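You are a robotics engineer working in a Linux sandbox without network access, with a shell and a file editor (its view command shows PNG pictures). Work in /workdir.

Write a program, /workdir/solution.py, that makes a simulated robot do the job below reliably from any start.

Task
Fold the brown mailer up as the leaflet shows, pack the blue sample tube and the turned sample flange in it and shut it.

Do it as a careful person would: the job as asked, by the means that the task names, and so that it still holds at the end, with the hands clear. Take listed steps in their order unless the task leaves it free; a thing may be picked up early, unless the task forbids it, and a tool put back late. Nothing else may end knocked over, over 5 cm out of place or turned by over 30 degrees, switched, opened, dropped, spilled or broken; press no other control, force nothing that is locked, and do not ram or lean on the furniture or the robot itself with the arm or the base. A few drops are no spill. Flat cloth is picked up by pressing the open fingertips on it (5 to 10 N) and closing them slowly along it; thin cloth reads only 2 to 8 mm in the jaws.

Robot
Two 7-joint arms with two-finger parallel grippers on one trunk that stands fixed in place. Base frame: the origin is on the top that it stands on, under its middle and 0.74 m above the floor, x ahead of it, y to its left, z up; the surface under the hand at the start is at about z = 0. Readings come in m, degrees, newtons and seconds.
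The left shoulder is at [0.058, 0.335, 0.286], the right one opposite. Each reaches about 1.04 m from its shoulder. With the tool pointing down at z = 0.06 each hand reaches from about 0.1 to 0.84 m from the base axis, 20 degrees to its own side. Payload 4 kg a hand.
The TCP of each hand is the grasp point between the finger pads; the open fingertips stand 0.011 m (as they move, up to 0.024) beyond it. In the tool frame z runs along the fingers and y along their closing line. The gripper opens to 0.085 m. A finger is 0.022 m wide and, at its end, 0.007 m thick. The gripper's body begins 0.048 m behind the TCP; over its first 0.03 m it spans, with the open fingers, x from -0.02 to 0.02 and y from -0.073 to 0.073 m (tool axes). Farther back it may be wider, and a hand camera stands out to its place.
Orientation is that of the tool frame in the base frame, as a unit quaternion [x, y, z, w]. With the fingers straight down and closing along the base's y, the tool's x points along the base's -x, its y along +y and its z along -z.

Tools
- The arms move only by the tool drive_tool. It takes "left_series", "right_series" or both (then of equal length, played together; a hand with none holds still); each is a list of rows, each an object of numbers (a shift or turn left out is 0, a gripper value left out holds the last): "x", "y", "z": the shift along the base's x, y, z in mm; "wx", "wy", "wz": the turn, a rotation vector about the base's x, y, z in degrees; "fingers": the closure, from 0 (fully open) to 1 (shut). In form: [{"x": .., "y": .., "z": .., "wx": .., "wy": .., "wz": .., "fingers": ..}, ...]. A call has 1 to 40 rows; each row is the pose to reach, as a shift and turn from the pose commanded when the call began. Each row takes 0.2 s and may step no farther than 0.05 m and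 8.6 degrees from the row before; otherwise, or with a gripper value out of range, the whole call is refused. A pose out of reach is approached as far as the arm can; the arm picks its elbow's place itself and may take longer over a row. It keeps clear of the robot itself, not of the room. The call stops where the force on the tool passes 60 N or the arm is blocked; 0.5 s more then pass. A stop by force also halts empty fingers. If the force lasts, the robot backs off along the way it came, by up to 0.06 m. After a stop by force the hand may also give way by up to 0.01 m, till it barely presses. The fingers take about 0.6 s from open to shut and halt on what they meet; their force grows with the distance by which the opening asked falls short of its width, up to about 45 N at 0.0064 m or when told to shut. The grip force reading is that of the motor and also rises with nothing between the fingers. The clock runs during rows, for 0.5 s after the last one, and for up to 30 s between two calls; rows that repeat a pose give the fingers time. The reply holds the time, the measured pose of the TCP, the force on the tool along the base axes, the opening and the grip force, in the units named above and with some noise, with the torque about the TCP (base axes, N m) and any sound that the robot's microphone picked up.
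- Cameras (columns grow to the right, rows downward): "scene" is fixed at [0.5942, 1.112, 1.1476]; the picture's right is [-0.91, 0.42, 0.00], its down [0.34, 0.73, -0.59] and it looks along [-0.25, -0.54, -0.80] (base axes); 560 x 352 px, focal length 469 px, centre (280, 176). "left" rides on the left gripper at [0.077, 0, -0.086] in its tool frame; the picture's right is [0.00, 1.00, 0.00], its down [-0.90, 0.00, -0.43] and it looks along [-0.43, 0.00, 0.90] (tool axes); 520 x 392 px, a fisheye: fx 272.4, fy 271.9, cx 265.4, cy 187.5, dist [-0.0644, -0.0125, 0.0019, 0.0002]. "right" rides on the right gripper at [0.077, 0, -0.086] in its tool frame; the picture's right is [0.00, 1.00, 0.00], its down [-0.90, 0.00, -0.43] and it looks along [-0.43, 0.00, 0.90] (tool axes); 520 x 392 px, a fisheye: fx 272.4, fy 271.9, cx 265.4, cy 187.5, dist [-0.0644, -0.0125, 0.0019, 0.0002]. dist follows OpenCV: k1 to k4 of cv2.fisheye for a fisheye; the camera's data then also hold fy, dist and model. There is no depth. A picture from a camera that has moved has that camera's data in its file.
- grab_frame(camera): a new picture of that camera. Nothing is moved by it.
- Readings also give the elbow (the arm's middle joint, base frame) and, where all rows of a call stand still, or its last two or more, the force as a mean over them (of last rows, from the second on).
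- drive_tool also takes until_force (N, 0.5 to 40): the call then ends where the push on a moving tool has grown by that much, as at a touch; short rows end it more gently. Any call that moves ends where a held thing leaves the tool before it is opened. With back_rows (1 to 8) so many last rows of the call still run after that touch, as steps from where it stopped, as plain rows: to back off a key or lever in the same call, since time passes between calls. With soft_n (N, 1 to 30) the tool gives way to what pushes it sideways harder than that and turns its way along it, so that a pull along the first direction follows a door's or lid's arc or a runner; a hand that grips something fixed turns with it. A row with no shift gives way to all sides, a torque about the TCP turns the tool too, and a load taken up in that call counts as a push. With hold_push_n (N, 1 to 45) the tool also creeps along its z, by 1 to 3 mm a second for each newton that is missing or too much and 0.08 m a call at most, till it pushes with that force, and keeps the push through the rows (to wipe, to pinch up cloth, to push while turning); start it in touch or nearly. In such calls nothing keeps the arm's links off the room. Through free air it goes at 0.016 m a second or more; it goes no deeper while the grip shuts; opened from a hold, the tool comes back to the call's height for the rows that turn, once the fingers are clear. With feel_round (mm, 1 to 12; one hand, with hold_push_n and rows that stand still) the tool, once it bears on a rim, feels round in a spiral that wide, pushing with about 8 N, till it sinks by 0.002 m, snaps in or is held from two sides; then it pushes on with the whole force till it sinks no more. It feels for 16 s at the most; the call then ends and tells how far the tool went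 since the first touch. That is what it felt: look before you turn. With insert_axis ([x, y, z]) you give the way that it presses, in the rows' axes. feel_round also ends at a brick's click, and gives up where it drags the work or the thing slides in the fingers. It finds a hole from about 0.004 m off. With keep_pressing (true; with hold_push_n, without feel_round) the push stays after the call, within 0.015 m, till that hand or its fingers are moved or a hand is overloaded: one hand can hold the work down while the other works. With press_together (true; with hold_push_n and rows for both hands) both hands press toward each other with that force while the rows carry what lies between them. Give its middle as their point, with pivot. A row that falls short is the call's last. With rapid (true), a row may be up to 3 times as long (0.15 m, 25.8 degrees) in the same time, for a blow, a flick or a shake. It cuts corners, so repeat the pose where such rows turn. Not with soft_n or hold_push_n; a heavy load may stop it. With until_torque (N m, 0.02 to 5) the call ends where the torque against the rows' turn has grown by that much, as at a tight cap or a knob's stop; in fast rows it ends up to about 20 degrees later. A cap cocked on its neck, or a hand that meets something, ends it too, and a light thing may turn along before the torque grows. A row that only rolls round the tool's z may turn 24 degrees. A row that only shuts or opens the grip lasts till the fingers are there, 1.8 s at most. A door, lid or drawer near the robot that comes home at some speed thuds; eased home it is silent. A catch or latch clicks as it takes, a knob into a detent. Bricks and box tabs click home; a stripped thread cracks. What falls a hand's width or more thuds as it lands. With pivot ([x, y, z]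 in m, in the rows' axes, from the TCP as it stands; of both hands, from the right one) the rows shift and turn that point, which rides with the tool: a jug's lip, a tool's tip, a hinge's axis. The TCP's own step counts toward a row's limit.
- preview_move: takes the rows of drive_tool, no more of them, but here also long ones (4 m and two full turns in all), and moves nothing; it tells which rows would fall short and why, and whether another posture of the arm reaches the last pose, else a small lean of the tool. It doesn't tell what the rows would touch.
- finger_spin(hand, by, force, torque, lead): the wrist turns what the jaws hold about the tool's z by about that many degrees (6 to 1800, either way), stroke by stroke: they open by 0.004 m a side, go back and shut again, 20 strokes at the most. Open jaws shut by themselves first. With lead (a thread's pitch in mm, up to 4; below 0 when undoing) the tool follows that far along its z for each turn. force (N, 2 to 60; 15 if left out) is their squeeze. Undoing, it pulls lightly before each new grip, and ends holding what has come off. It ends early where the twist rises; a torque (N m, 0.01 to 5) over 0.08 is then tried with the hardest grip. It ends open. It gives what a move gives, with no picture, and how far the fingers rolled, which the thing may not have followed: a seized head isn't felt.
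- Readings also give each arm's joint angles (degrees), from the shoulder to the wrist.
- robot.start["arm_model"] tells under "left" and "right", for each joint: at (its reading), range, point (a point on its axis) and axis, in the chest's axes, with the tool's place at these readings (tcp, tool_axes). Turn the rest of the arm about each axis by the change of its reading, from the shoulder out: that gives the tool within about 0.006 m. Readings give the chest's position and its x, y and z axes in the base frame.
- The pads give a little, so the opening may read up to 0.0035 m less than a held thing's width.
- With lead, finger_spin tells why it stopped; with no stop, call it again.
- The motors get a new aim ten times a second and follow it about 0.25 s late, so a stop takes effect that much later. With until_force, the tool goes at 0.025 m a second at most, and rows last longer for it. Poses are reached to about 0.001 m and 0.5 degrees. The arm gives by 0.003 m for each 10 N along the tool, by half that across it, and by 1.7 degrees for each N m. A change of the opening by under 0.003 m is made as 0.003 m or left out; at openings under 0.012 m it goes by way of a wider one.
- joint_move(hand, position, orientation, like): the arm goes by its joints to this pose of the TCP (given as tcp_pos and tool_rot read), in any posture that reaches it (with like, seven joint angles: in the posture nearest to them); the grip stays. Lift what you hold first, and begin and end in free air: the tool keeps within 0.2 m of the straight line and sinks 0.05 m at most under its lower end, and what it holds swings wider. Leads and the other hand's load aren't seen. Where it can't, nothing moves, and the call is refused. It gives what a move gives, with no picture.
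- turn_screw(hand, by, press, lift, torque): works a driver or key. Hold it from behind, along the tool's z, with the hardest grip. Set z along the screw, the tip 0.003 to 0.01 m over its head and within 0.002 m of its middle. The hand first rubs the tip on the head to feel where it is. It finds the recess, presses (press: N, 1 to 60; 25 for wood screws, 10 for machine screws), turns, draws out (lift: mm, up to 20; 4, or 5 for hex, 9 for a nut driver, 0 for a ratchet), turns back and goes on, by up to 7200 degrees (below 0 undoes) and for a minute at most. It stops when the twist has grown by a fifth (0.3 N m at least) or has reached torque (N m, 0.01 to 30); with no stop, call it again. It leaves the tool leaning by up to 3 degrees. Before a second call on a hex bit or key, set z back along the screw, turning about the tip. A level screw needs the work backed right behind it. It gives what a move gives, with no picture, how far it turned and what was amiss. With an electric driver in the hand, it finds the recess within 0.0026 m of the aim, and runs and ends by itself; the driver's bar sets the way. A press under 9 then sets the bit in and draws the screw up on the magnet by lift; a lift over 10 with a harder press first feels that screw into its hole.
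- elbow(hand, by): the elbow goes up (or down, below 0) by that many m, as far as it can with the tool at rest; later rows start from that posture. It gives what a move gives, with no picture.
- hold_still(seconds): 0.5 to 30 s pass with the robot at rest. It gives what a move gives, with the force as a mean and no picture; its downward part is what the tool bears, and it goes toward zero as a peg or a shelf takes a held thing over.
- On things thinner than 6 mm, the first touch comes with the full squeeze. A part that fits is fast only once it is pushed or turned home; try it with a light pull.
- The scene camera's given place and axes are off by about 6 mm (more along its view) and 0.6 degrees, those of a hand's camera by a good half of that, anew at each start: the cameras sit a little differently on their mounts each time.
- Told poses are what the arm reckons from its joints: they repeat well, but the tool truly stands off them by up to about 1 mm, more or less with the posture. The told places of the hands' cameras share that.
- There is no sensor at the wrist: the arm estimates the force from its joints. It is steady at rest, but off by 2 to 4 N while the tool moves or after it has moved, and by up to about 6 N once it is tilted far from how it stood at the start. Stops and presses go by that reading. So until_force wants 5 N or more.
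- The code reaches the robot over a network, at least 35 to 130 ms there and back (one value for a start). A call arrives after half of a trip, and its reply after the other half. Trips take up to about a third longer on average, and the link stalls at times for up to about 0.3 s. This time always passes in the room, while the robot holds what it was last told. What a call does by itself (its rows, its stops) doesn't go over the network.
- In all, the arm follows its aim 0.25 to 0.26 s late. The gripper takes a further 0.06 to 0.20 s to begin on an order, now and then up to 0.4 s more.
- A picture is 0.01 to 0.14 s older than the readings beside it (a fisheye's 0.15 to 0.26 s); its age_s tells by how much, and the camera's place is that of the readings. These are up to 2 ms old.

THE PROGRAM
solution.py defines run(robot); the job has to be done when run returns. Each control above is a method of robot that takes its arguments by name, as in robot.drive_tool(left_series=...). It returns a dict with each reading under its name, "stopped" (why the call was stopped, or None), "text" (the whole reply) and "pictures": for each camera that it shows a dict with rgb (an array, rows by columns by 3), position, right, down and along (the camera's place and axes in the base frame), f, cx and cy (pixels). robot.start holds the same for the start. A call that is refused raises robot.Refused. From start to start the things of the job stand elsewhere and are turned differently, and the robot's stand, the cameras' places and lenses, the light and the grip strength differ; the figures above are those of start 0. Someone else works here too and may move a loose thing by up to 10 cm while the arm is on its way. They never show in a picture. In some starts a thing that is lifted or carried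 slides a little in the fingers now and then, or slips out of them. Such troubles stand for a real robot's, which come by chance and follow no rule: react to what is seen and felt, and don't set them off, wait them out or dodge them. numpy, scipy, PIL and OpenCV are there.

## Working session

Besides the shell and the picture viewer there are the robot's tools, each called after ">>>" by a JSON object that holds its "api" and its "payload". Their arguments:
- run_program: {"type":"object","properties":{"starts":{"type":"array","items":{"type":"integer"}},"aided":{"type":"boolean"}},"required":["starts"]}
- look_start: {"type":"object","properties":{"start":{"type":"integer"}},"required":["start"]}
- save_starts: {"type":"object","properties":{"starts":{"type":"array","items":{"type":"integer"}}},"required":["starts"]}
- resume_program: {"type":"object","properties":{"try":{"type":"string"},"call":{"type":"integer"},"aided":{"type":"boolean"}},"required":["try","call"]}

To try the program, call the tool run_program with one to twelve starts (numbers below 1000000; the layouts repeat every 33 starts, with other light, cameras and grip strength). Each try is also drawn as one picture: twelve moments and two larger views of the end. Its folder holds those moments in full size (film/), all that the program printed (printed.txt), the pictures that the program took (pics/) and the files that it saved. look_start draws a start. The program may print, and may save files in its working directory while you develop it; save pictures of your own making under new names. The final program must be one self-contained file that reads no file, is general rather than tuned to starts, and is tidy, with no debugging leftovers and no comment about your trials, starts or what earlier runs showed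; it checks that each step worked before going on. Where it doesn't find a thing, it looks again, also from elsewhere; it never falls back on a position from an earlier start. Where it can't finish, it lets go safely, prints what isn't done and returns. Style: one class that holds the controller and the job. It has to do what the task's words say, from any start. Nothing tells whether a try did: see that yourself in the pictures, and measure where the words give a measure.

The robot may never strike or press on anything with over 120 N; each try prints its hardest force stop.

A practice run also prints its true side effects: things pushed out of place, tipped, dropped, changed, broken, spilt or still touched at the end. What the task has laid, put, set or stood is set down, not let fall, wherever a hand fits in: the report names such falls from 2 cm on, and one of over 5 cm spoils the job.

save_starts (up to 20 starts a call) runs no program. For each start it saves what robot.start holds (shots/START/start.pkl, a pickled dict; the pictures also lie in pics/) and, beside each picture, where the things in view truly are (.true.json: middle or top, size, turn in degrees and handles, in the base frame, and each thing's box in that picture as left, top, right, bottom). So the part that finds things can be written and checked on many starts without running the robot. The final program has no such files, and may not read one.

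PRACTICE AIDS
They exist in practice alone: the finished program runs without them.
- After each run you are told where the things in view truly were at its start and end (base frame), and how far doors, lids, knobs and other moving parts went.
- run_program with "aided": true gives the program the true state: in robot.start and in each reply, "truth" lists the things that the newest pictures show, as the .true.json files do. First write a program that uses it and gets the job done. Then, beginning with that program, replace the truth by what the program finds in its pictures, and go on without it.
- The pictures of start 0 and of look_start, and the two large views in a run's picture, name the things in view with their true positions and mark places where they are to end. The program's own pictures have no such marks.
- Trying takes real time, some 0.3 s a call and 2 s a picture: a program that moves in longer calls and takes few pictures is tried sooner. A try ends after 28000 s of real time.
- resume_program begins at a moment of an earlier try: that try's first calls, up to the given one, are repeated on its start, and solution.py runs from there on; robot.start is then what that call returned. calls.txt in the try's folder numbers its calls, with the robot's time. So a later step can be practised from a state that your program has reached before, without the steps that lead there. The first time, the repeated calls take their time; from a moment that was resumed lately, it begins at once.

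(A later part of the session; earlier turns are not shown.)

```bash
cd /workdir; cat ks.sh lg.sh st.sh tr.sh; cat xr.py; bash ks.sh runs/070_start37 810 890 | cut -c1-200 | head -70
```

```text
#!/bin/bash
# ks.sh folder from to : key traces
awk -v a=$2 -v b=$3 '$1>=a && $1<=b' $1/steps.txt | tr -s ' ' | cut -d' ' -f1,3- | cut -c1-${4:-125}
#!/bin/bash
# lg.sh folder from to
awk -v a=$2 -v b=$3 '/^[0-9]/{n=$1} n>=a && n<=b' $1/log.txt | sed -E 's/^    \[([^]]*)\].*/ [\1]/' | cut -c1-150 | sed 's/drive_tool//; s/_series//g; s/stop=None//' | paste -sd' ' | sed -E 's/ ([0-9]+) +(elbow |joint_move |hold_still )?t([0-9]+\.)/\n\1 \2t\3/g' | tr -s ' ' | tr -d "'()" | cut -c1-${4:-200}
#!/bin/bash
# st.sh folder from to : steps without key traces
awk -v a=$2 -v b=$3 '$1>=a && $1<=b' $1/steps.txt | grep -v "^[0-9]* t[0-9]*       " | sed -E 's/\(the readings.*//' | cut -c1-${4:-135}
#!/bin/bash
# tr.sh run : troubles of all starts
for d in runs/$1_start*; do echo "== ${d#*start}"; grep -E "TROUBLE|FAILED|CRASH|stopped" $d/steps.txt | sed -E 's/\(the readings.*//; s/the force on the tool passed its limit at//' | cut -c1-${2:-130} | awk '{k=$3$4$5$6$7; if(k!=p) print; p=k}'; done
import os,resource,traceback
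def resume(robot,i,trace=True):
    j=Dev(robot); j.setup(i); j.trace=trace; return j
def one(j,fold):
    (slack,),(choice,)=j.fold_slack(fold,j.pose[None]); print(fold.name,'slack %.3f'%slack)
    j.attempt(j.perform,fold,*choice); j.snap(); j.sync(); j.shape.update(j.angles()); print(j.state())
def go(robot,i,first,last,trace=True):
    j=resume(robot,i,trace); makers=j.fold_makers(); folds=[]; flat=dict.fromkeys(FOLDED,0.)
    for m in makers: folds.append(m(folds[-1].shapes[-1] if folds else flat))
    j.chart(folds)
    try:
        for n in range(first,min(last,14)): j.make_fold(n,makers[n])
        if last>14:
            j.bring(14,j.lid_fold(j.shape))
            for name in ITEM_SIZES: j.pack(name)
            j.items={}; j.make_fold(14,j.lid_fold)
    except Failed as e: j.log('GAVE UP',e)
    j.snap(); j.log('END',j.state())
810 at -1,1,0 | err -1,-2,0 sh0.95 v148-150
810 LID right [ 0.514 -0.32 2.454] slack 0.024 k 0,123,209 hold 103,-8,62 94,0,-34 -34,0,-94
823 k1[0,86,149] 1,83,150 op82/0 F -1,2,2 H18 [0.512 -0.323 141.0 t0] f=89 tuck=63 t+=92
824 k2[0,76,156] 1,74,157 op82/0 F -1,1,0 H18 lid=-32 tuck=59
825 k3[0,52,168] 1,50,169 op82/1 F -1,2,0 H18 b=91 lid=-18
826 k4[0,23,172] 2,20,173 op82/1 F 0,4,-1 H18 
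827 k5[0,-8,163] 0,-11,164 op83/1 F 0,5,0 H18 lid=21 w+=90
828 k6[0,-33,144] 1,-34,145 op83/1 F -1,6,2 H18 lid=37 w-=87 w+=93
829 k7[0,-48,121] 0,-50,123 op83/2 F -1,4,1 H18 lid=50 w-=88 w+=94
830 k8[0,-37,116] 1,-40,118 op57/1 F 0,-1,2 H18 lid=52 tuck=62
831 k9[0,-31,111] 1,-35,111 op47/1 F 1,0,3 H18 lid=54 tuck=83
832 k10[0,-25,107] 1,-30,109 op36/1 F 2,-3,2 H18 b=90 lid=55 tuck=104
834 k11[0,-29,98] 1,-35,99 op36/1 F 2,-2,3 H18 -0.324 lid=60
835 k12[0,-34,88] 1,-37,97 op39/12 F 6,4,17 H18 f=88 b=91 lid=61 tuck=102
836 k13[0,-50,87] 1,-53,86 op63/1 F 1,6,2 H18 f=89 lid=68 tuck=61 t-=89 w+=96
837 k14[0,-55,78] 1,-59,79 op63/2 F 0,2,3 H18 lid=77 w-=89 w+=95
838 k15[0,-56,60] 0,-61,65 op64/3 F 1,2,12 H18 f=91 lid=86 tuck=48 w+=89
840 k16[0,-54,81] 1,-58,81 op62/0 F 0,1,-2 H18 
841 k17[0,-60,150] 1,-64,151 op62/0 F 1,1,-2 H18 
851 at -8,19,-7 lid=51 w+=88 | err 1,-1,0 sh0.91 v153-156
851 LID right [ 0.508 -0.339 2.335] slack 0.015 k 0,2,209 hold 103,-8,62 94,0,-34 -34,0,-94
862 k1[0,-35,150] 1,-42,150 op82/0 F -1,2,2 H18 [0.506 -0.345 137.0 b=90 lid=59 tuck=52 w-=88
863 k2[0,-43,141] 0,-49,141 op82/0 F -1,1,1 H18 
864 k3[0,47,169] 6,41,169 op82/0 F -1,-1,0 H18 
865 k4[0,17,172] 4,10,172 op82/0 F 0,2,0 H18 
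866 k5[0,-13,162] 2,-19,162 op82/0 F -1,2,1 H18 
867 k6[0,-37,142] 1,-44,142 op82/0 F 0,1,-1 H18 
868 k7[0,-52,119] 0,-59,119 op82/0 F 1,2,-1 H18 
869 k8[0,-41,113] 0,-47,113 op58/0 F 0,1,0 H18 lid=60
870 k9[0,-35,107] 0,-42,108 op48/1 F 0,0,0 H18 lid=61 tuck=68
871 k10[0,-29,104] 1,-38,104 op37/1 F 2,-1,2 H18 b=89 lid=62 tuck=90
873 k11[0,-33,95] 2,-41,95 op37/1 F 2,0,2 H18 -0.346 b=88 lid=68 tuck=89
874 k12[0,-37,85] 2,-45,86 op37/1 F 3,0,2 H18 b=89 lid=73 tuck=85 w-=89
875 k13[0,-53,84] 0,-57,85 op62/2 F 1,5,1 H18 b=90 lid=71 tuck=61
876 k14[0,-57,75] 0,-60,81 op63/6 F 2,6,9 H18 b=89 lid=79
877 k15[0,-58,57] -1,-65,65 op63/6 F 0,4,14 H18 b=91 lid=87 tuck=42
879 k16[0,-57,78] 0,-64,78 op62/0 F 1,0,-3 H18 lid=86 tuck=48
880 k17[0,-63,147] -1,-70,147 op62/0 F 0,1,-2 H18 
890 at -4,7,3 tuck=49 w-=88 | err 1,-1,0 sh0.94 v159-162
890 lead [ 0.479 -0.301 2.443]
```

```bash
cd /workdir; bash lg.sh runs/070_start37 815 845; echo; grep -n "LID" runs/070_start42/steps.txt | cut -c1-150; for s in 35 36 44 46 50; do echo == $s; n=$(grep " LID " runs/070_start$s/steps.txt | head -1 | cut -d' ' -f1); bash ks.sh runs/070_start$s $n 2000 110| grep -E "LID|k(9|1[0-7])\[| at "; done
```

```text
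815 t1446.0 [left, 2] l tip 102,-11,73 z-34,1,-94 F-5,-1,0 op50.4 ff0 q60,50,0,73,10,38,153 [0.511 -0.321 0.002 141.0 t0]
816 t1447.1 [left, 3] l tip 100,-11,66 z-35,0,-94 F-2,-3,7 op50.4 ff2 q60,51,1,74,10,37,152 [0.511 -0.321 0.002 141.0 t0]
817 t1448.6 [left, 2] l tip 101,-11,65 z-36,0,-93 F-3,-1,14 op51.8 ff4 q61,50,1,74,11,36,152 [0.512 -0.323 0.002 141.0 t0]
818 t1449.5 [left, 2] l tip 100,-11,65 z-36,1,-93 F-1,-2,22 op50.4 ff6 q60,50,1,75,11,35,152 [0.512 -0.323 0.002 141.0 t0]
819 t1450.8 [left, 1] stop=stopped in row 1 left hand: the held thing left the tool; the commanded pose is now the measured on l tip 103,-12,65 z-36,0,-93 F-2,0,1 op49.7 ff0 q61,50,1,75,11,35,151 [0.5
820 t1451.5 [left, 1] l tip 102,-12,64 z-36,1,-93 F-2,-1,18 op51.1 ff5 q60,50,0,75,12,35,151 [0.512 -0.323 0.002 141.0 t0]
821 t1454.5 [right, 12] l tip 102,-12,64 z-36,1,-93 F-2,-1,18 op51.1 ff5 q60,50,1,75,12,35,151 r tip 2,120,209 z0,-53,-85 F-1,0,0 op82.4 ff0 q-40,15,0,117,-40,55,26 [0.512 -0.323 0.002 141.0 t0]
823 t1456.6 [right, 7] l tip 102,-12,64 z-36,1,-93 F-2,-1,18 op51.1 ff5 q60,50,1,75,12,35,151 r tip 1,83,150 z0,-53,-85 F-1,2,2 op82.4 ff0 q-36,22,-4,121,-48,43,31 [0.512 -0.323 0.002 141.0 t0]
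824 t1458.3 [right, 2] l tip 102,-12,64 z-36,1,-93 F-2,-1,18 op51.1 ff5 q60,50,0,75,12,35,151 r tip 1,74,157 z0,-53,-84 F-1,1,0 op82.4 ff0 q-35,22,-4,120,-47,44,29 [0.512 -0.323 0.002 141.0 t0]
825 t1460.2 [right, 3] l tip 102,-12,64 z-36,1,-93 F-2,-1,18 op51.1 ff5 q60,50,0,75,12,35,151 r tip 1,50,169 z0,-53,-85 F-1,2,0 op82.4 ff1 q-31,21,-4,119,-46,43,23 [0.512 -0.323 0.002 141.0 t0]
826 t1461.3 [right, 3] l tip 102,-12,64 z-36,1,-93 F-2,-2,18 op51.1 ff5 q60,50,0,75,12,35,151 r tip 2,20,173 z0,-53,-85 F0,4,-1 op82.4 ff1 q-27,21,-5,117,-46,42,19 [0.512 -0.323 0.002 141.0 t0]
827 t1462.7 [right, 4] l tip 102,-12,64 z-36,1,-93 F-2,-1,18 op51.1 ff5 q60,50,0,75,12,35,151 r tip 0,-11,164 z0,-47,-88 F0,5,0 op82.8 ff1 q-19,22,-4,114,-41,39,7 [0.512 -0.323 0.002 141.0 t0]
828 t1464.0 [right, 4] l tip 102,-12,64 z-36,1,-93 F-2,-1,18 op51.1 ff4 q60,50,0,75,12,35,151 r tip 1,-34,145 z0,-30,-95 F-1,6,2 op82.8 ff1 q-3,26,4,107,-26,40,-14 [0.512 -0.323 0.002 141.0 t0]
829 t1465.2 [right, 3] l tip 102,-12,64 z-36,1,-93 F-2,-1,18 op51.1 ff5 q60,50,0,75,12,35,151 r tip 0,-50,123 z0,-10,-99 F-1,4,1 op82.8 ff2 q10,32,12,98,-15,48,-30 [0.512 -0.323 0.002 141.0 t0]
830 t1466.3 [right, 3] l tip 102,-12,64 z-36,1,-93 F-2,-1,18 op51.1 ff5 q60,50,0,75,12,35,151 r tip 1,-40,118 z0,-1,-100 F0,-1,2 op56.9 ff1 q13,33,14,96,-11,52,-34 [0.512 -0.323 0.002 141.0 t0]
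831 t1467.3 [right, 2] l tip 102,-12,64 z-36,1,-93 F-2,-1,18 op51.1 ff4 q60,50,0,75,12,35,151 r tip 1,-35,111 z0,22,-98 F1,0,3 op47.2 ff1 q21,40,19,85,-3,65,-43 [0.512 -0.323 0.002 141.0 t0]
832 t1468.4 [right, 2] l tip 102,-13,64 z-36,1,-93 F-2,-1,18 op51.1 ff5 q60,50,0,75,12,35,151 r tip 1,-30,109 z0,43,-90 F2,-3,2 op36.4 ff1 q25,48,21,74,1,79,-48 [0.512 -0.323 0.002 141.0 t0]
833 joint_move t1470.0 [] l tip 103,-13,64 z-36,1,-93 F-2,-2,18 op51.1 ff5 q60,50,0,76,12,35,151 [0.512 -0.324 0.002 141.0 t0]
834 t1471.1 [right, 3] l tip 103,-13,64 z-36,1,-93 F-2,-1,18 op51.1 ff4 q60,50,0,75,12,35,151 r tip 1,-35,99 z0,51,-86 F2,-2,3 op36.4 ff1 q17,52,3,68,15,85,-59 [0.512 -0.324 0.002 141.0 t0]
835 t1472.8 [right, 3] l tip 103,-13,64 z-36,1,-93 F-2,-2,18 op51.1 ff5 q60,50,0,75,12,35,151 r tip 1,-37,97 z0,53,-85 F6,4,17 op38.9 ff12 q18,54,3,66,15,87,-60 [0.512 -0.324 0.002 141.0 t0]
836 t1473.7 [right, 2] l tip 103,-13,64 z-36,1,-93 F-1,-2,18 op51.1 ff4 q60,50,0,76,12,35,151 r tip 1,-53,86 z0,26,-97 F1,6,2 op62.6 ff1 q11,45,-1,81,11,67,-57 [0.512 -0.324 0.002 141.0 t0]
837 t1474.7 [right, 2] l tip 103,-13,64 z-36,1,-93 F0,-2,18 op51.1 ff4 q60,50,0,76,12,35,151 r tip 1,-59,79 z0,9,-100 F0,2,3 op62.6 ff2 q6,40,-4,90,7,54,-53 [0.512 -0.324 0.002 141.0 t0]
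838 t1476.4 [right, 6] l tip 103,-13,64 z-36,1,-93 F-1,-2,18 op51.1 ff4 q60,50,0,76,12,35,151 r tip 0,-61,65 z0,9,-100 F1,2,12 op63.7 ff3 q6,42,-4,90,8,52,-53 [0.512 -0.324 0.002 141.0 t0]
839 hold_still t1484.0 [] l tip 103,-13,64 z-36,1,-93 F-1,-2,18 op51.1 ff4 q60,50,0,76,12,35,151 [0.512 -0.324 0.002 141.0 t0]
840 t1485.9 [right, 7] l tip 103,-13,64 z-36,1,-93 F-1,-2,18 op51.1 ff4 q60,50,0,76,12,35,151 r tip 1,-58,81 z0,9,-100 F0,1,-2 op62.3 ff0 q6,40,-4,90,7,54,-52 [0.512 -0.324 0.002 141.0 t0]
841 t1487.2 [right, 4] l tip 103,-13,64 z-36,1,-93 F-1,-2,18 op51.1 ff5 q60,50,0,76,12,35,151 r tip 1,-64,151 z0,9,-100 F1,1,-2 op62.3 ff0 q6,35,-4,84,6,65,-52 [0.512 -0.324 0.002 141.0 t0]
842 t1488.4 [left, 3] stop=stopped in row 3 left hand: the held thing left the tool; the commanded pose is now the measured on l tip 104,-14,75 z-34,0,-94 F-4,-1,0 op49.7 ff0 q60,50,-1,73,12,39,152 [0
843 t1489.9 [left, 1] l tip 104,-13,77 z-34,1,-94 F-5,0,0 op49.7 ff0 q60,50,-1,73,12,39,152 [0.512 -0.324 0.002 141.0 t0]
844 t1491.0 [left, 2] l tip 105,-13,147 z-34,1,-94 F-4,-1,0 op49.7 ff0 q58,45,-3,69,12,48,153 [0.513 -0.324 0.002 141.0 t0]
845 t1494.3 [right, 13] r tip -44,9,164 z41,-40,-82 F-1,2,0 op85.3 ff0 q-23,40,5,85,-35,76,-82 [0.508 -0.340 0.002 134.0 t0]

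287:846 t1465 LID left [  0.393   0.37  -11.692] slack 0.024 k 0,125,206 hold -103,-8,62 -94,0,-34 34,0,-94
306:888 t1533 LID left [  0.423   0.363 -11.89 ] slack 0.016 k 0,-12,193 hold -103,-8,60 -87,0,-50 50,0,-87
== 35
802 at 0,0,0 | err -1,0,0 sh0.95 v145-147
802 LID left [ 0.317 0.111 -1.381] slack 0.021 k 0,122,207 hold 103,-8,60 87,0,-50 -50,0,-87
821 k9[0,-35,107] 0,-35,108 op47/1 F -2,-3,0 H16 lid=56 tuck=85
822 k10[0,-29,103] 0,-31,104 op37/1 F -3,-6,1 H15 [0.317 b=90 lid=58 tuck=107
823 k11[0,-33,94] 0,-34,96 op37/1 F -1,-5,2 H15 lid=63 tuck=106
826 k12[0,-37,85] -1,-37,86 op37/2 F -5,-3,2 H15 lid=69 tuck=102 w+=89
827 k13[0,-53,84] -1,-53,85 op62/1 F -4,0,2 H14 b=91 lid=70 w-=89
828 k14[0,-58,74] -1,-58,75 op62/0 F -3,-2,0 H14 lid=80 tuck=98
829 k15[0,-58,56] 0,-58,59 op62/2 F -4,-1,6 H14 lid=91 tuck=88
831 k16[0,-57,77] -1,-57,77 op62/0 F -2,-3,-1 H14 
832 k17[0,-63,147] -1,-64,147 op62/0 F -2,-2,-2 H14 
843 at 0,0,0 lid=91 tuck=88 w+=89 | err 0,0,0 lid=85/91 sh0.97 v150-153
== 36
811 at 0,0,0 | err -1,0,0 sh0.95 v142-144
811 LID right [ 0.414 -0.015 1.926] slack 0.021 k 0,124,207 hold 103,-8,60 87,0,-50 -50,0,-87
829 k9[0,-32,110] 0,-32,111 op48/1 F -1,-6,2 H21 lid=54 tuck=88
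830 k10[0,-26,106] 0,-27,107 op37/2 F -2,-7,4 H21 lid=55 tuck=110 w+=90
831 k11[0,-30,97] 0,-29,98 op30/0 F -2,-5,3 H21 lid=60 tuck=121
833 k12[0,-35,87] 0,-35,89 op38/4 F -4,-5,5 H20 lid=65 tuck=106
834 k13[0,-51,86] 2,-48,87 op63/1 F 1,0,1 H20 lid=67 tuck=104
835 k14[0,-55,77] 2,-54,78 op63/1 F 0,-1,2 H20 lid=78 tuck=99 w-=89 w+=89
836 k15[0,-57,59] 2,-55,59 op62/1 F 0,-2,2 H20 lid=91 tuck=88
838 k16[0,-55,80] 1,-54,80 op62/0 F 0,-3,-1 H20 
839 k17[0,-61,150] 1,-59,150 op62/0 F 0,-1,-2 H20 
850 at -1,-1,0 lid=91 tuck=88 w-=89 w+=89 | err 0,1,0 sh0.96 v147-150
== 44
1014 at 0,-1,0 | err 1,0,1 sh0.96 v198-200
1014 LID right [ 0.296 -0.138 -1.945] slack 0.021 k 0,125,206 hold -103,-8,60 -87,0,-50 50,0,-87
1031 k9[0,-32,110] 0,-33,111 op48/1 F -2,-1,0 H19 lid=54 tuck=87 w-=91
1032 k10[0,-27,106] 0,-28,107 op37/2 F 1,-3,1 H19 b=90 lid=56 tuck=109
1033 k11[0,-30,97] -1,-31,98 op37/2 F -2,-3,2 H19 lid=61
1034 k12[0,-35,87] 0,-36,87 op36/2 F -2,-3,1 H19 b=91 lid=68 tuck=107 w-=90
1035 k13[0,-51,86] 1,-50,87 op63/2 F -2,1,1 H18 lid=67 tuck=103
1036 k14[0,-55,77] 0,-55,78 op62/1 F 0,0,2 H18 lid=78 tuck=100 w+=89
1037 k15[0,-57,59] 0,-56,60 op62/0 F -1,-1,0 H18 lid=91 tuck=89 w-=89
1039 k16[0,-55,80] 1,-56,80 op62/0 F -2,0,-1 H18 [0.297
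1040 k17[0,-61,149] 0,-62,149 op62/0 F -1,1,-3 H18 
1050 at 0,1,-1 lid=91 tuck=89 w-=89 w+=89 | err 0,-1,0 lid=95/91 sh0.96 v203-206
== 46
961 at -1,1,0 | err 1,0,0 sh0.97 v192-194
961 LID right [ 0.292 -0.126 -1.953] slack 0.014 k 0,125,206 hold -103,-8,62 -94,0,-34 34,0,-94
983 k9[0,-33,109] 1,-33,110 op46/1 F 0,-2,2 H21 lid=54 tuck=88
984 k10[0,-27,105] 1,-28,106 op36/1 F 2,-2,2 H21 lid=56 tuck=110
985 k11[0,-31,97] 1,-32,98 op36/3 F -1,-2,4 H21 lid=60 tuck=109
988 k12[0,-35,87] 1,-36,88 op37/4 F 1,-2,4 H20 b=90 lid=67 tuck=104
989 k13[0,-51,86] 2,-50,87 op62/2 F 3,3,4 H20 b=91 tuck=103
990 k14[0,-56,76] 1,-56,77 op62/2 F 2,2,1 H20 lid=78 tuck=99 w-=89 w+=89
991 k15[0,-57,58] 1,-57,60 op62/1 F 0,0,2 H20 lid=91 tuck=89 i-=90
993 k16[0,-55,79] 1,-56,80 op62/0 F 1,0,-1 H20 
994 k17[0,-61,149] 2,-62,150 op62/0 F 2,0,-2 H20 
1004 at -1,0,0 lid=91 tuck=89 w-=89 | err 1,-1,0 lid=96/91 sh0.97 v197-200
== 50
871 at 0,-2,0 | err 0,4,0 sh0.97 v165-167
871 LID left [0.415 0.325 0.676] slack 0.021 k 0,117,211 hold -103,-8,60 -87,0,-50 50,0,-87
892 k9[0,-37,105] 1,-33,106 op47/1 F 1,1,2 H16 lid=55 tuck=91 w-=89
893 k10[0,-31,102] 1,-29,104 op37/2 F 0,-3,6 H16 b=90 lid=58 tuck=109
894 k11[0,-34,93] 0,-32,94 op37/1 F 2,-3,4 H16 0.323 lid=62 tuck=110
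895 k12[0,-38,83] 0,-36,85 op37/4 F 1,-1,6 H16 lid=69 tuck=106
896 k13[0,-55,82] 1,-50,84 op62/1 F 1,3,3 H16 b=91 lid=70 tuck=102 w+=89
897 k14[0,-59,73] 1,-55,74 op62/0 F 0,-1,3 H16 lid=80 tuck=98
898 k15[0,-59,55] 1,-55,59 op63/2 F 1,1,10 H16 lid=91 tuck=88
900 k16[0,-58,76] 0,-55,76 op62/0 F 0,1,0 H16 
901 k17[0,-64,146] 0,-61,147 op62/0 F 2,1,-2 H16 
910 at 1,-3,-1 lid=91 tuck=88 w-=89 | err -1,1,0 lid=87/91 w-=74/89 sh0.97 v170-173
```

```bash
cd /workdir; ls runs/070_start37 runs/070_start37/film
```

```text
runs/070_start37:
calls.txt
film
film.png
log.txt
pics
printed.txt
solution.py
steps.txt
view001.pkl
view002.pkl
view003.pkl
view004.pkl
view005.pkl
view006.pkl
view007.pkl
view008.pkl
view009.pkl
view010.pkl
view011.pkl
view012.pkl
view013.pkl
view014.pkl
view015.pkl
view016.pkl
view017.pkl
view018.pkl
view019.pkl
view020.pkl
view021.pkl
view022.pkl
view023.pkl
view024.pkl
view025.pkl
view026.pkl
view027.pkl
view028.pkl
view029.pkl
view030.pkl
view031.pkl
view032.pkl
view033.pkl
view034.pkl
view035.pkl
view036.pkl
view037.pkl
view038.pkl
view039.pkl
view040.pkl
view041.pkl
view042.pkl
view043.pkl
view044.pkl
view045.pkl
view046.pkl
view047.pkl
view048.pkl
view049.pkl
view050.pkl
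view051.pkl
view052.pkl
view053.pkl
view054.pkl
view055.pkl
view056.pkl
view057.pkl
view058.pkl
view059.pkl
view060.pkl
view061.pkl
view062.pkl
view063.pkl
view064.pkl
view065.pkl
view066.pkl
view067.pkl
view068.pkl
view069.pkl
view070.pkl
view071.pkl
view072.pkl
view073.pkl
view074.pkl
view075.pkl
view076.pkl
view077.pkl
view078.pkl
view079.pkl
view080.pkl
view081.pkl
view082.pkl
view083.pkl
view084.pkl
view085.pkl
view086.pkl
view087.pkl
view088.pkl
view089.pkl
view090.pkl
view091.pkl
view092.pkl
view093.pkl
view094.pkl
view095.pkl
view096.pkl
view097.pkl
view098.pkl
view099.pkl
view100.pkl
view101.pkl
view102.pkl
view103.pkl
view104.pkl
view105.pkl
view106.pkl
view107.pkl
view108.pkl
view109.pkl
view110.pkl
view111.pkl
view112.pkl
view113.pkl
view114.pkl
view115.pkl
view116.pkl
view117.pkl
view118.pkl
view119.pkl
view120.pkl
view121.pkl
view122.pkl
view123.pkl
view124.pkl
view125.pkl
view126.pkl
view127.pkl
view128.pkl
view129.pkl
view130.pkl
view131.pkl
view132.pkl
view133.pkl
view134.pkl
view135.pkl
view136.pkl
view137.pkl
view138.pkl
view139.pkl
view140.pkl
view141.pkl
view142.pkl
view143.pkl
view144.pkl
view145.pkl
view146.pkl
view147.pkl
view148.pkl
view149.pkl
view150.pkl
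view151.pkl
view152.pkl
view153.pkl
view154.pkl
view155.pkl
view156.pkl
view157.pkl
view158.pkl
view159.pkl
view160.pkl
view161.pkl
view162.pkl
view163.pkl
view164.pkl
view165.pkl
view166.pkl
view167.pkl
view168.pkl
view169.pkl
view170.pkl
view171.pkl
view172.pkl
view173.pkl
view174.pkl
view175.pkl
view176.pkl
view177.pkl
view178.pkl
view179.pkl
view180.pkl
view181.pkl
view182.pkl
view183.pkl
view184.pkl
view185.pkl
view186.pkl
view187.pkl
view188.pkl
view189.pkl
view190.pkl
view191.pkl
view192.pkl
view193.pkl
view194.pkl
view195.pkl
view196.pkl
view197.pkl
view198.pkl
view199.pkl
view200.pkl
view201.pkl
view202.pkl
view203.pkl
view204.pkl
view205.pkl
view206.pkl
view207.pkl
view208.pkl
view209.pkl
view210.pkl
view211.pkl
view212.pkl
view213.pkl
view214.pkl
view215.pkl
view216.pkl
view217.pkl
view218.pkl
view219.pkl
view220.pkl
view221.pkl
view222.pkl
view223.pkl
view224.pkl
view225.pkl
view226.pkl
view227.pkl
view228.pkl
view229.pkl
view230.pkl
view231.pkl
view232.pkl

runs/070_start37/film:
00_0s.png
01_130s.png
02_252s.png
03_533s.png
04_775s.png
05_1001s.png
06_1346s.png
07_1593s.png
08_1728s.png
09_1915s.png
10_2040s.png
11_2150s.png
```

```bash
cd /workdir; bash tr.sh 070 | head -60; grep -n "BACK WALL" runs/070_start4[45]/steps.txt | cut -c1-160
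```

```text
== 35
766 t1406 TROUBLE the right hand met something on its way None
== 36
== 37
737 t1303    !! stopped in row 1 (left hand): the force on the tool changed by as much as was asked; the commanded pose now lies o
737 t1303 TROUBLE the left hand does not get down round the tube stopped in row 1 (left hand): the force on the tool changed by as
751 t1336 TROUBLE the tube is not where it was None
898 t1583    !! stopped in row 2 (right hand): the force on the tool changed by as much as was asked; the commanded pose now lies 
898 t1583 TROUBLE the right hand lands on something stopped in row 2 (right hand): the force on the tool changed by as much as was
910 t1605    !! stopped in row 2 (right hand): the force on the tool changed by as much as was asked; the commanded pose now lies 
910 t1605 TROUBLE the right hand lands on something stopped in row 2 (right hand): the force on the tool changed by as much as was
966 t1701    !! stopped in row 2 (right hand): the force on the tool changed by as much as was asked; the commanded pose now lies 
966 t1701 TROUBLE the right hand lands on something stopped in row 2 (right hand): the force on the tool changed by as much as was
976 t1717    !! stopped in row 2 (right hand): the force on the tool changed by as much as was asked; the commanded pose now lies 
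976 t1717 TROUBLE the right hand lands on something stopped in row 2 (right hand): the force on the tool changed by as much as was
1032 t1813    !! stopped in row 2 (right hand): the force on the tool changed by as much as was asked; the commanded pose now lies
1032 t1813 TROUBLE the right hand lands on something stopped in row 2 (right hand): the force on the tool changed by as much as wa
1042 t1830    !! stopped in row 2 (right hand): the force on the tool changed by as much as was asked; the commanded pose now lies
1042 t1830 TROUBLE the right hand lands on something stopped in row 2 (right hand): the force on the tool changed by as much as wa
1096 t1932    !! stopped in row 2 (right hand): the force on the tool changed by as much as was asked; the commanded pose now lies
1096 t1932 TROUBLE the right hand lands on something stopped in row 2 (right hand): the force on the tool changed by as much as wa
1109 t1956    !! stopped in row 2 (right hand): the force on the tool changed by as much as was asked; the commanded pose now lies
1109 t1956 TROUBLE the right hand lands on something stopped in row 2 (right hand): the force on the tool changed by as much as wa
1165 t2058    !! stopped in row 2 (right hand): the force on the tool changed by as much as was asked; the commanded pose now lies
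1165 t2058 TROUBLE the right hand lands on something stopped in row 2 (right hand): the force on the tool changed by as much as wa
1175 t2073    !! stopped in row 2 (right hand): the force on the tool changed by as much as was asked; the commanded pose now lies
1175 t2073 TROUBLE the right hand lands on something stopped in row 2 (right hand): the force on the tool changed by as much as wa
1223 t2148 FAILED the lid does not stay folded [0.507 -0.388 0.002 125.0 t0] f=91 b=90 lid=52 tuck=58 fe-=90 fe+=90 be-=90 be+=90 
== 42
== 44
335 t599    !! stopped in row 3 (right hand):  60 N 
335 t599 TROUBLE the left hand was stopped in a fold stopped in row 3 (right hand):  60 N 
392 t689    !! stopped in row 3 (right hand):  60 N 
392 t689 TROUBLE the left hand was stopped in a fold stopped in row 3 (right hand):  60 N 
== 45
191 t364    !! stopped in row 3 (left hand):  60 N 
191 t364 TROUBLE the right hand was stopped in a fold stopped in row 3 (left hand):  60 N 
203 t387 TROUBLE no free way for the left hand None
407 t756 FAILED there is no way to lead the mailer to where the next fold can be done [0.318 0.355 0.002 89.0 t0] f=82 b=62 lid=-1
== 46
== 50
475 t846    !! stopped in row 2 (left hand):  60 N 
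475 t846 TROUBLE the right hand was stopped in a fold stopped in row 2 (left hand):  60 N 
817 t1434 TROUBLE the mailer is not where it was None
runs/070_start44/steps.txt:57:297 t530 BACK WALL left [ 0.331 -0.349  0.001] slack 0.020 k 0,282,69 hold 0,-25,3 0,-95,-31 0,31,-95
runs/070_start44/steps.txt:86:362 t636 BACK WALL left [ 0.3   -0.351 -0.175] slack 0.022 k 0,201,216 hold 35,-25,3 0,-95,-31 0,31,-95
runs/070_start44/steps.txt:111:419 t724 BACK WALL left [ 0.329 -0.32  -0.   ] slack 0.022 k 0,193,222 hold 0,-25,3 0,-95,-31 0,31,-95
runs/070_start45/steps.txt:37:153 t293 BACK WALL right [ 0.296  0.334 -2.968] slack 0.020 k 0,282,69 hold -35,-25,3 0,-95,-31 0,31,-95
```

```bash
cd /workdir; cat src/b_arm.py | sed -n 1,260p
```

```text
class MailerJob:
    """The controller of the two arms and the job that they do."""

    def __init__(self, robot):
        self.robot = robot
        self.reading = robot.start
        self.random = np.random.default_rng(0)
        self.aim = {hand: self.measured(hand) for hand in HANDS}
        self.gap = {hand: OPEN for hand in HANDS}
        self.shoulder, self.links, self.eye = {}, {}, {}
        for hand in HANDS:
            model = robot.start["arm_model"][hand]
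            points = np.array(model["point"] + [model["tcp"]]) + robot.start["chest position"]
            self.shoulder[hand] = np.array([points[0, 0], points[0, 1], points[1, 2]])
            self.links[hand] = np.linalg.norm(np.diff(points[1::2], axis=0), axis=1)
            (position, rot), (place, axes) = self.aim[hand], told_place(robot.start["pictures"][hand])
            self.eye[hand] = ((place - position) @ rot, rot.T @ axes)  # the hand's camera in the tool frame
        self.table = None  # pose of the table top
        self.leaflet = None  # pose of the leaflet's stand
        self.clutter = np.ones(TABLE_CELLS.shape[:2])  # over the table: distance from things that are not of the job
        self.items = {}  # poses of the things to pack that still lie on the table
        self.pose = None  # pose of the mailer
        self.shape = dict.fromkeys(FOLDED, 0.0)  # its crease angles
        self.other_shapes = []  # less likely ones, till it is measured again
        self.holder = None  # the hand that holds the mailer
        self.load = None  # the hand that carries a thing, and the thing's spheres in its tool frame
        self.clicks = 0  # how many clicks have been heard in the present step
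        self.item_cost = ITEM_COST
        self.shunned = []  # poses of the mailer at which the present fold has failed
        self.barred = set()  # the hands and their leans with which a thing could not be reached
        self.alarm = None  # the pose that the last glance doubted
        self.undone = []  # the steps that are still open
        self.hold_lists = {}
        self.casts = {}  # each camera's tint of the grey mat
        # How each camera sits off its told place (mm, degrees) and how far it blurs edges outward (pixels).
        self.mounts = {camera: np.zeros(7) for camera in (*HANDS, "scene")}
        self.mount_spread = np.diag(np.outer([1, 1, 1.8], [3.5] * 3 + [0.35] * 4).ravel() ** 2)

    # ---- Arm model: the elbow stays above the line from shoulder to wrist.

    def measured(self, hand):
        return (np.array(self.reading[hand + "_tcp_pos"], float),
                Rotation.from_quat(self.reading[hand + "_tool_rot"]).as_matrix())

    def joints(self, hand, position, rot):
        """Six joint angles that reach tool poses, and the slack left to reach and joint limits."""
        upper, fore, tool = self.links[hand]
        wrist = position - tool * rot[..., 2] - self.shoulder[hand]
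        distance = np.linalg.norm(wrist, axis=-1)
        pan = np.arctan2(wrist[..., 1], wrist[..., 0])
        bend = np.arccos(np.clip((distance ** 2 - upper ** 2 - fore ** 2) / (2 * upper * fore), -1, 1))
        lift = (np.arccos(wrist[..., 2] / distance)
                - np.arctan2(fore * np.sin(bend), upper + fore * np.cos(bend)))
        rest = np.swapaxes(spin(pan) @ spin(lift + bend, 2, 0), -1, -2) @ (rot * [-1, -1, 1])
        angles = np.stack([pan, lift, bend, np.arctan2(rest[..., 1, 2], rest[..., 0, 2]),
                           np.arccos(np.clip(rest[..., 2, 2], -1, 1)),
                           np.arctan2(rest[..., 2, 1], -rest[..., 2, 0])], axis=-1)
        return angles, np.minimum(self.joint_slack(hand, angles), np.minimum(distance - 0.25, 0.722 - distance))

    def all_joints(self, hand):
        """The seven joint angles of an arm as they read. The third, which the model leaves at zero, swings the elbow."""
        return np.radians(self.reading[hand + "_joint angles"]) * JOINT_SIGNS[hand]

    def posture(self, hand):
        """The six joint angles of the model for where a hand is."""
        angles, roll = self.joints(hand, *self.aim[hand])[0], self.all_joints(hand)[6]
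        return np.r_[angles[:5], roll + wrap(angles[5] - roll)]

    def swings(self, hand, positions, rots):
        """Seven joint angles and the elbow at each pose of a way that the robot follows with the least joint motion."""
        (upper, fore, tool), angles, postures, elbows = self.links[hand], self.all_joints(hand), [], []
        for position, goal in zip(positions, rots * [-1, -1, 1]):
            for _ in range(2):
                rot, points, axes = np.eye(3), [self.shoulder[hand]], []
                for index, length in enumerate((0, 0, upper, 0, fore, 0, tool)):
                    axes.append(rot[:, 2 - index % 2])
                    rot = rot @ (spin(angles[index], 2, 0) if index % 2 else spin(angles[index]))
                    points.append(points[-1] + length * rot[:, 2])
                jacobian = np.hstack([np.cross(axes, points[-1] - points[:-1]), axes]).T
                miss = np.r_[position - points[-1], Rotation.from_matrix(goal @ rot.T).as_rotvec()]
                angles = angles + np.linalg.lstsq(jacobian, miss, rcond=1e-3)[0]
            postures.append(angles)
            elbows.append(points[3])
        return np.array(postures), np.array(elbows)

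    def joint_slack(self, hand, angles):
        """Distance from the joints' limits; the wrist also keeps in front of the mast and off the shoulder's axis."""
        least, most = (-112, 150) if hand == "left" else (-150, 112)
        low, high = np.radians([[least, -40, 10, -140, 14, -170], [most, 100, 146, 140, 113, 170]])
        radius = np.sin(np.cumsum(angles[..., 1:3], axis=-1)) @ self.links[hand][:2]
        return np.minimum((np.minimum(angles - low, high - angles) * [0.3, 0.3, 1.0, 0.3, 0.3, 0.2]).min(-1),
                          radius - 0.2)

    def forward(self, hand, angles):
        """TCP position, tool axes and elbow for six joint angles."""
        upper, fore, tool = self.links[hand]
        pan, lift, bend, twist, flex, roll = np.moveaxis(angles, -1, 0)
        elbow = self.shoulder[hand] + upper * (spin(pan) @ spin(lift, 2, 0))[..., 2]
        forearm = spin(pan) @ spin(lift + bend, 2, 0)
        rot = forearm @ spin(twist) @ spin(flex, 2, 0) @ spin(roll) * [-1, -1, 1]
        return elbow + fore * forearm[..., 2] + tool * rot[..., 2], rot, elbow

    def arm_balls(self, hand, position, rot, elbow, gap):
        """Spheres that cover the hand, the forearm and the upper arm."""
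        centres, radii = hand_balls(gap)
        wrist = position - self.links[hand][2] * rot[..., 2]
        limbs = [wrist + (elbow - wrist) * share for share in (0.25, 0.5, 0.75, 1.0)]
        limbs += [elbow + (self.shoulder[hand] - elbow) * share for share in (0.2, 0.4, 0.6)]
        return (np.concatenate([position[..., None, :] + centres @ np.swapaxes(rot, -1, -2),
                                np.stack(limbs, axis=-2)], axis=-2),
                np.r_[radii, 0.05, 0.05, 0.055, 0.07, 0.055, 0.055, 0.055])

    def present_balls(self, hand):
        return self.arm_balls(hand, *self.measured(hand), np.array(self.reading[hand + "_elbow"]), self.gap[hand])

    # ---- Room model

    def room_distance(self, points):
        """Distance of points from the leaflet, the window and rail behind the table, and small things."""
        along, depth, height = np.moveaxis(local(self.leaflet, points), -1, 0)
        profile = np.maximum(np.maximum(0.453 * height - 0.891 * (depth + 0.0965), height - 0.265),
                             0.976 * (depth - 0.0965) + 0.216 * height)
        beyond = np.abs(along) - 0.21
        distance = (np.hypot(np.maximum(profile, 0), np.maximum(beyond, 0))
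                    + np.minimum(np.maximum(profile, beyond), 0))
        x, y, _ = np.moveaxis(local(self.table, points), -1, 0)
        small = self.clutter[np.clip(x * 100 + 50.5, 0, 100).astype(int), np.clip(y * 100 + 80.5, 0, 160).astype(int)]
        return np.minimum.reduce([distance, 0.39 - x, np.maximum(0.33 - x, height - 0.1),
                                  np.hypot(small, np.maximum(height - 0.075, 0)) - 0.01])

    def trunk_distance(self, points):
        """Distance of points from the camera mast, its foot and bracket, and the columns of the arms."""
        posts = [(-0.015, 0, 1.0, 0.04), (0, 0, 0.06, 0.052), (0.04, 0, 0.08, 0.045)]
        posts += [(*shoulder, 0.06) for shoulder in self.shoulder.values()]
        x, y, z = np.moveaxis(points, -1, 0)
        return np.minimum.reduce([np.sqrt((x - px) ** 2 + (y - py) ** 2 + np.maximum(z - top, 0) ** 2) - radius
                                  for px, py, top, radius in posts])

    def item_distance(self, points, items=None):
        """Distance of points from the things to pack."""
        distance = np.ones(points.shape[:-1])
        for name, pose in (self.items if items is None else items).items():
            half, radius = ITEM_SIZES[name]
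            x, y, z = np.moveaxis(local(pose, points), -1, 0)
            distance = np.minimum(distance, np.sqrt(np.maximum(np.abs(x) - half, 0) ** 2 + y ** 2
                                                    + np.maximum(z - 0.01, 0) ** 2) - radius)
        return distance

    def table_margin(self, points):
        """How far points lie inside the table's edges."""
        return ([0.4, 0.7] - np.abs(local(self.table, points)[..., :2])).min(-1)

    def arm_clearance(self, balls, radii):
        """Clearance of an arm's spheres from the room and the trunk."""
        return np.minimum((self.room_distance(balls) - radii).min(-1),
                          (self.trunk_distance(balls[..., :-3, :]) - radii[:-3]).min(-1))

    def reach(self, hand, position, rot, gap):
        """Joint angles, slack and spheres of an arm at tool poses."""
        angles, slack = self.joints(hand, position, rot)
        balls, radii = self.arm_balls(hand, position, rot, self.forward(hand, angles)[2], gap)
        return angles, np.minimum(slack, self.arm_clearance(balls, radii) - 0.01), balls, radii

    # ---- Motion

    def call(self, control, **arguments):
        try:
            self.reading = getattr(self.robot, control)(**arguments)
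        except self.robot.Refused as refusal:
            raise Failed(f"the robot refused a move ({refusal})") from refusal
        self.clicks += sum(line.count("click") for line in self.reading["text"].splitlines() if "heard" in line)
        return self.reading

    def drive(self, ways, **options):
        """Lead hands through lists of (position, axes, gap, metres per row); False if stopped short."""
        rows = {hand: [] for hand in ways}
        last = {hand: (*self.aim[hand], self.gap[hand]) for hand in ways}
        for goals in zip(*ways.values()):
            turns = [Rotation.from_matrix(goal[1] @ last[hand][1].T).as_rotvec()
                     for hand, goal in zip(ways, goals)]
            count = max(max(np.linalg.norm(goal[0] - last[hand][0]) / goal[3], np.linalg.norm(rotvec) / 0.145,
                            abs(goal[2] - last[hand][2]) / (2000 * goal[3]))
                        for hand, goal, rotvec in zip(ways, goals, turns))
            count = max(1, int(np.ceil(count - 1e-6)))
            for hand, (position, rot, gap, _), rotvec in zip(ways, goals, turns):
                start, start_rot, start_gap = last[hand]
                for share in np.arange(1, count + 1) / count:
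                    rows[hand].append((start + (position - start) * share,
                                       Rotation.from_rotvec(rotvec * share).as_matrix() @ start_rot,
                                       start_gap + (gap - start_gap) * share))
                last[hand] = (position, rot, gap)
        while any(rows.values()):
            size = min(self.chunk_size(hand, rows[hand][:40]) for hand in rows)
            stop = self.call("drive_tool", **options, **{
                hand + "_series": [self.row(hand, *goal) for goal in rows[hand][:size]] for hand in rows})["stopped"]
            if stop:
                rows = {hand: rows.get(hand, [(*self.aim[hand], self.gap[hand])] * max(map(len, rows.values())))
                        for hand in {*rows, self.holder} - {None}}
                self.aim = {hand: self.measured(hand) for hand in HANDS}
                if "left the tool" not in stop or self.load is not None:
                    return False
                size = min(int(re.search(r"\d+", stop).group()), len(rows[next(iter(ways))]) - 1)
                self.gap.update({hand: rows[hand][size][2] for hand in rows})
                return self.drive({hand: [(*goal, 0.049) for goal in rows[hand][size:]] for hand in rows}, **options)
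            for hand in rows:
                self.aim[hand], self.gap[hand] = rows[hand][:size][-1][:2], rows[hand][:size][-1][2]
            rows = {hand: rows[hand][size:] for hand in rows}
        return True

    def chunk_size(self, hand, rows):
        """How many rows go in one call: they turn less than half round and do not swing the elbow astray."""
        positions, rots = np.array([row[0] for row in rows]), np.array([row[1] for row in rows])
        astray = self.astray(hand, positions, rots) & self.can_straighten(hand)
        if astray.any() and self.straighten(hand):
            astray = self.astray(hand, positions, rots)
        stop = astray | ((rots * self.aim[hand][1]).sum((1, 2)) < -0.9)
        return max(1, stop.argmax()) if stop.any() else len(rows)

    def astray(self, hand, positions, rots):
        """At which poses of a way the elbow will have swung far, or near something, or the joints to a limit."""
        angles, elbows = self.swings(hand, positions, rots)
        swing = np.linalg.norm(elbows - self.forward(hand, self.joints(hand, positions, rots)[0])[2], axis=1)
        balls, radii = self.arm_balls(hand, positions, rots, elbows, 0)
        limbs = balls[:, -LIMB_BALLS:], radii[-LIMB_BALLS:]
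        room = np.minimum(self.arm_clearance(*limbs), ball_gap(*limbs, *self.present_balls(OTHER[hand])))
        limits = (angles[:, 5] < 0.12) | (np.abs(angles[:, 3:]) > np.radians([144, 170, 115, 172])).any(-1)
        return (swing > 0.14) | (swing > 0.025) & ((room < 0.025) | limits)

    def row(self, hand, position, rot, gap):
        shift = (position - self.aim[hand][0]) * 1000
        rotvec = Rotation.from_matrix(rot @ self.aim[hand][1].T).as_rotvec(degrees=True)
        values = [*shift, *rotvec, np.clip(1 - gap / OPEN, 0, 1)]
        return dict(zip(("x", "y", "z", "wx", "wy", "wz", "fingers"), map(float, values)))

    def opening(self, hand):
        return self.reading[hand + "_opening"] * 1000

    def force(self, hand):
        return np.array(self.reading[hand + "_wrist_force"], float)

    def move(self, hand, position=None, rot=None, gap=None, pace=0.04, **options):
        goal = (self.aim[hand][0] if position is None else position, self.aim[hand][1] if rot is None else rot,
                self.gap[hand] if gap is None else gap, pace)
        return self.drive({hand: [goal]}, **options)

    def arrived(self, hand):
        return np.linalg.norm(self.measured(hand)[0] - self.aim[hand][0]) < 0.004

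    def settle(self, hand):
        """In free air: take up any difference between where the hand is and where it was sent."""
        position, rot = self.aim[hand]
        for _ in range(3):
            found, found_rot = self.measured(hand)
            if np.linalg.norm(found - position) < 0.002 and np.trace(found_rot @ rot.T) > 2.9995:
                return
            self.aim[hand] = (found, found_rot)
            self.move(hand, position, rot)
        self.aim[hand] = self.measured(hand)
        raise Failed(f"the {hand} hand does not get where it is sent")
```

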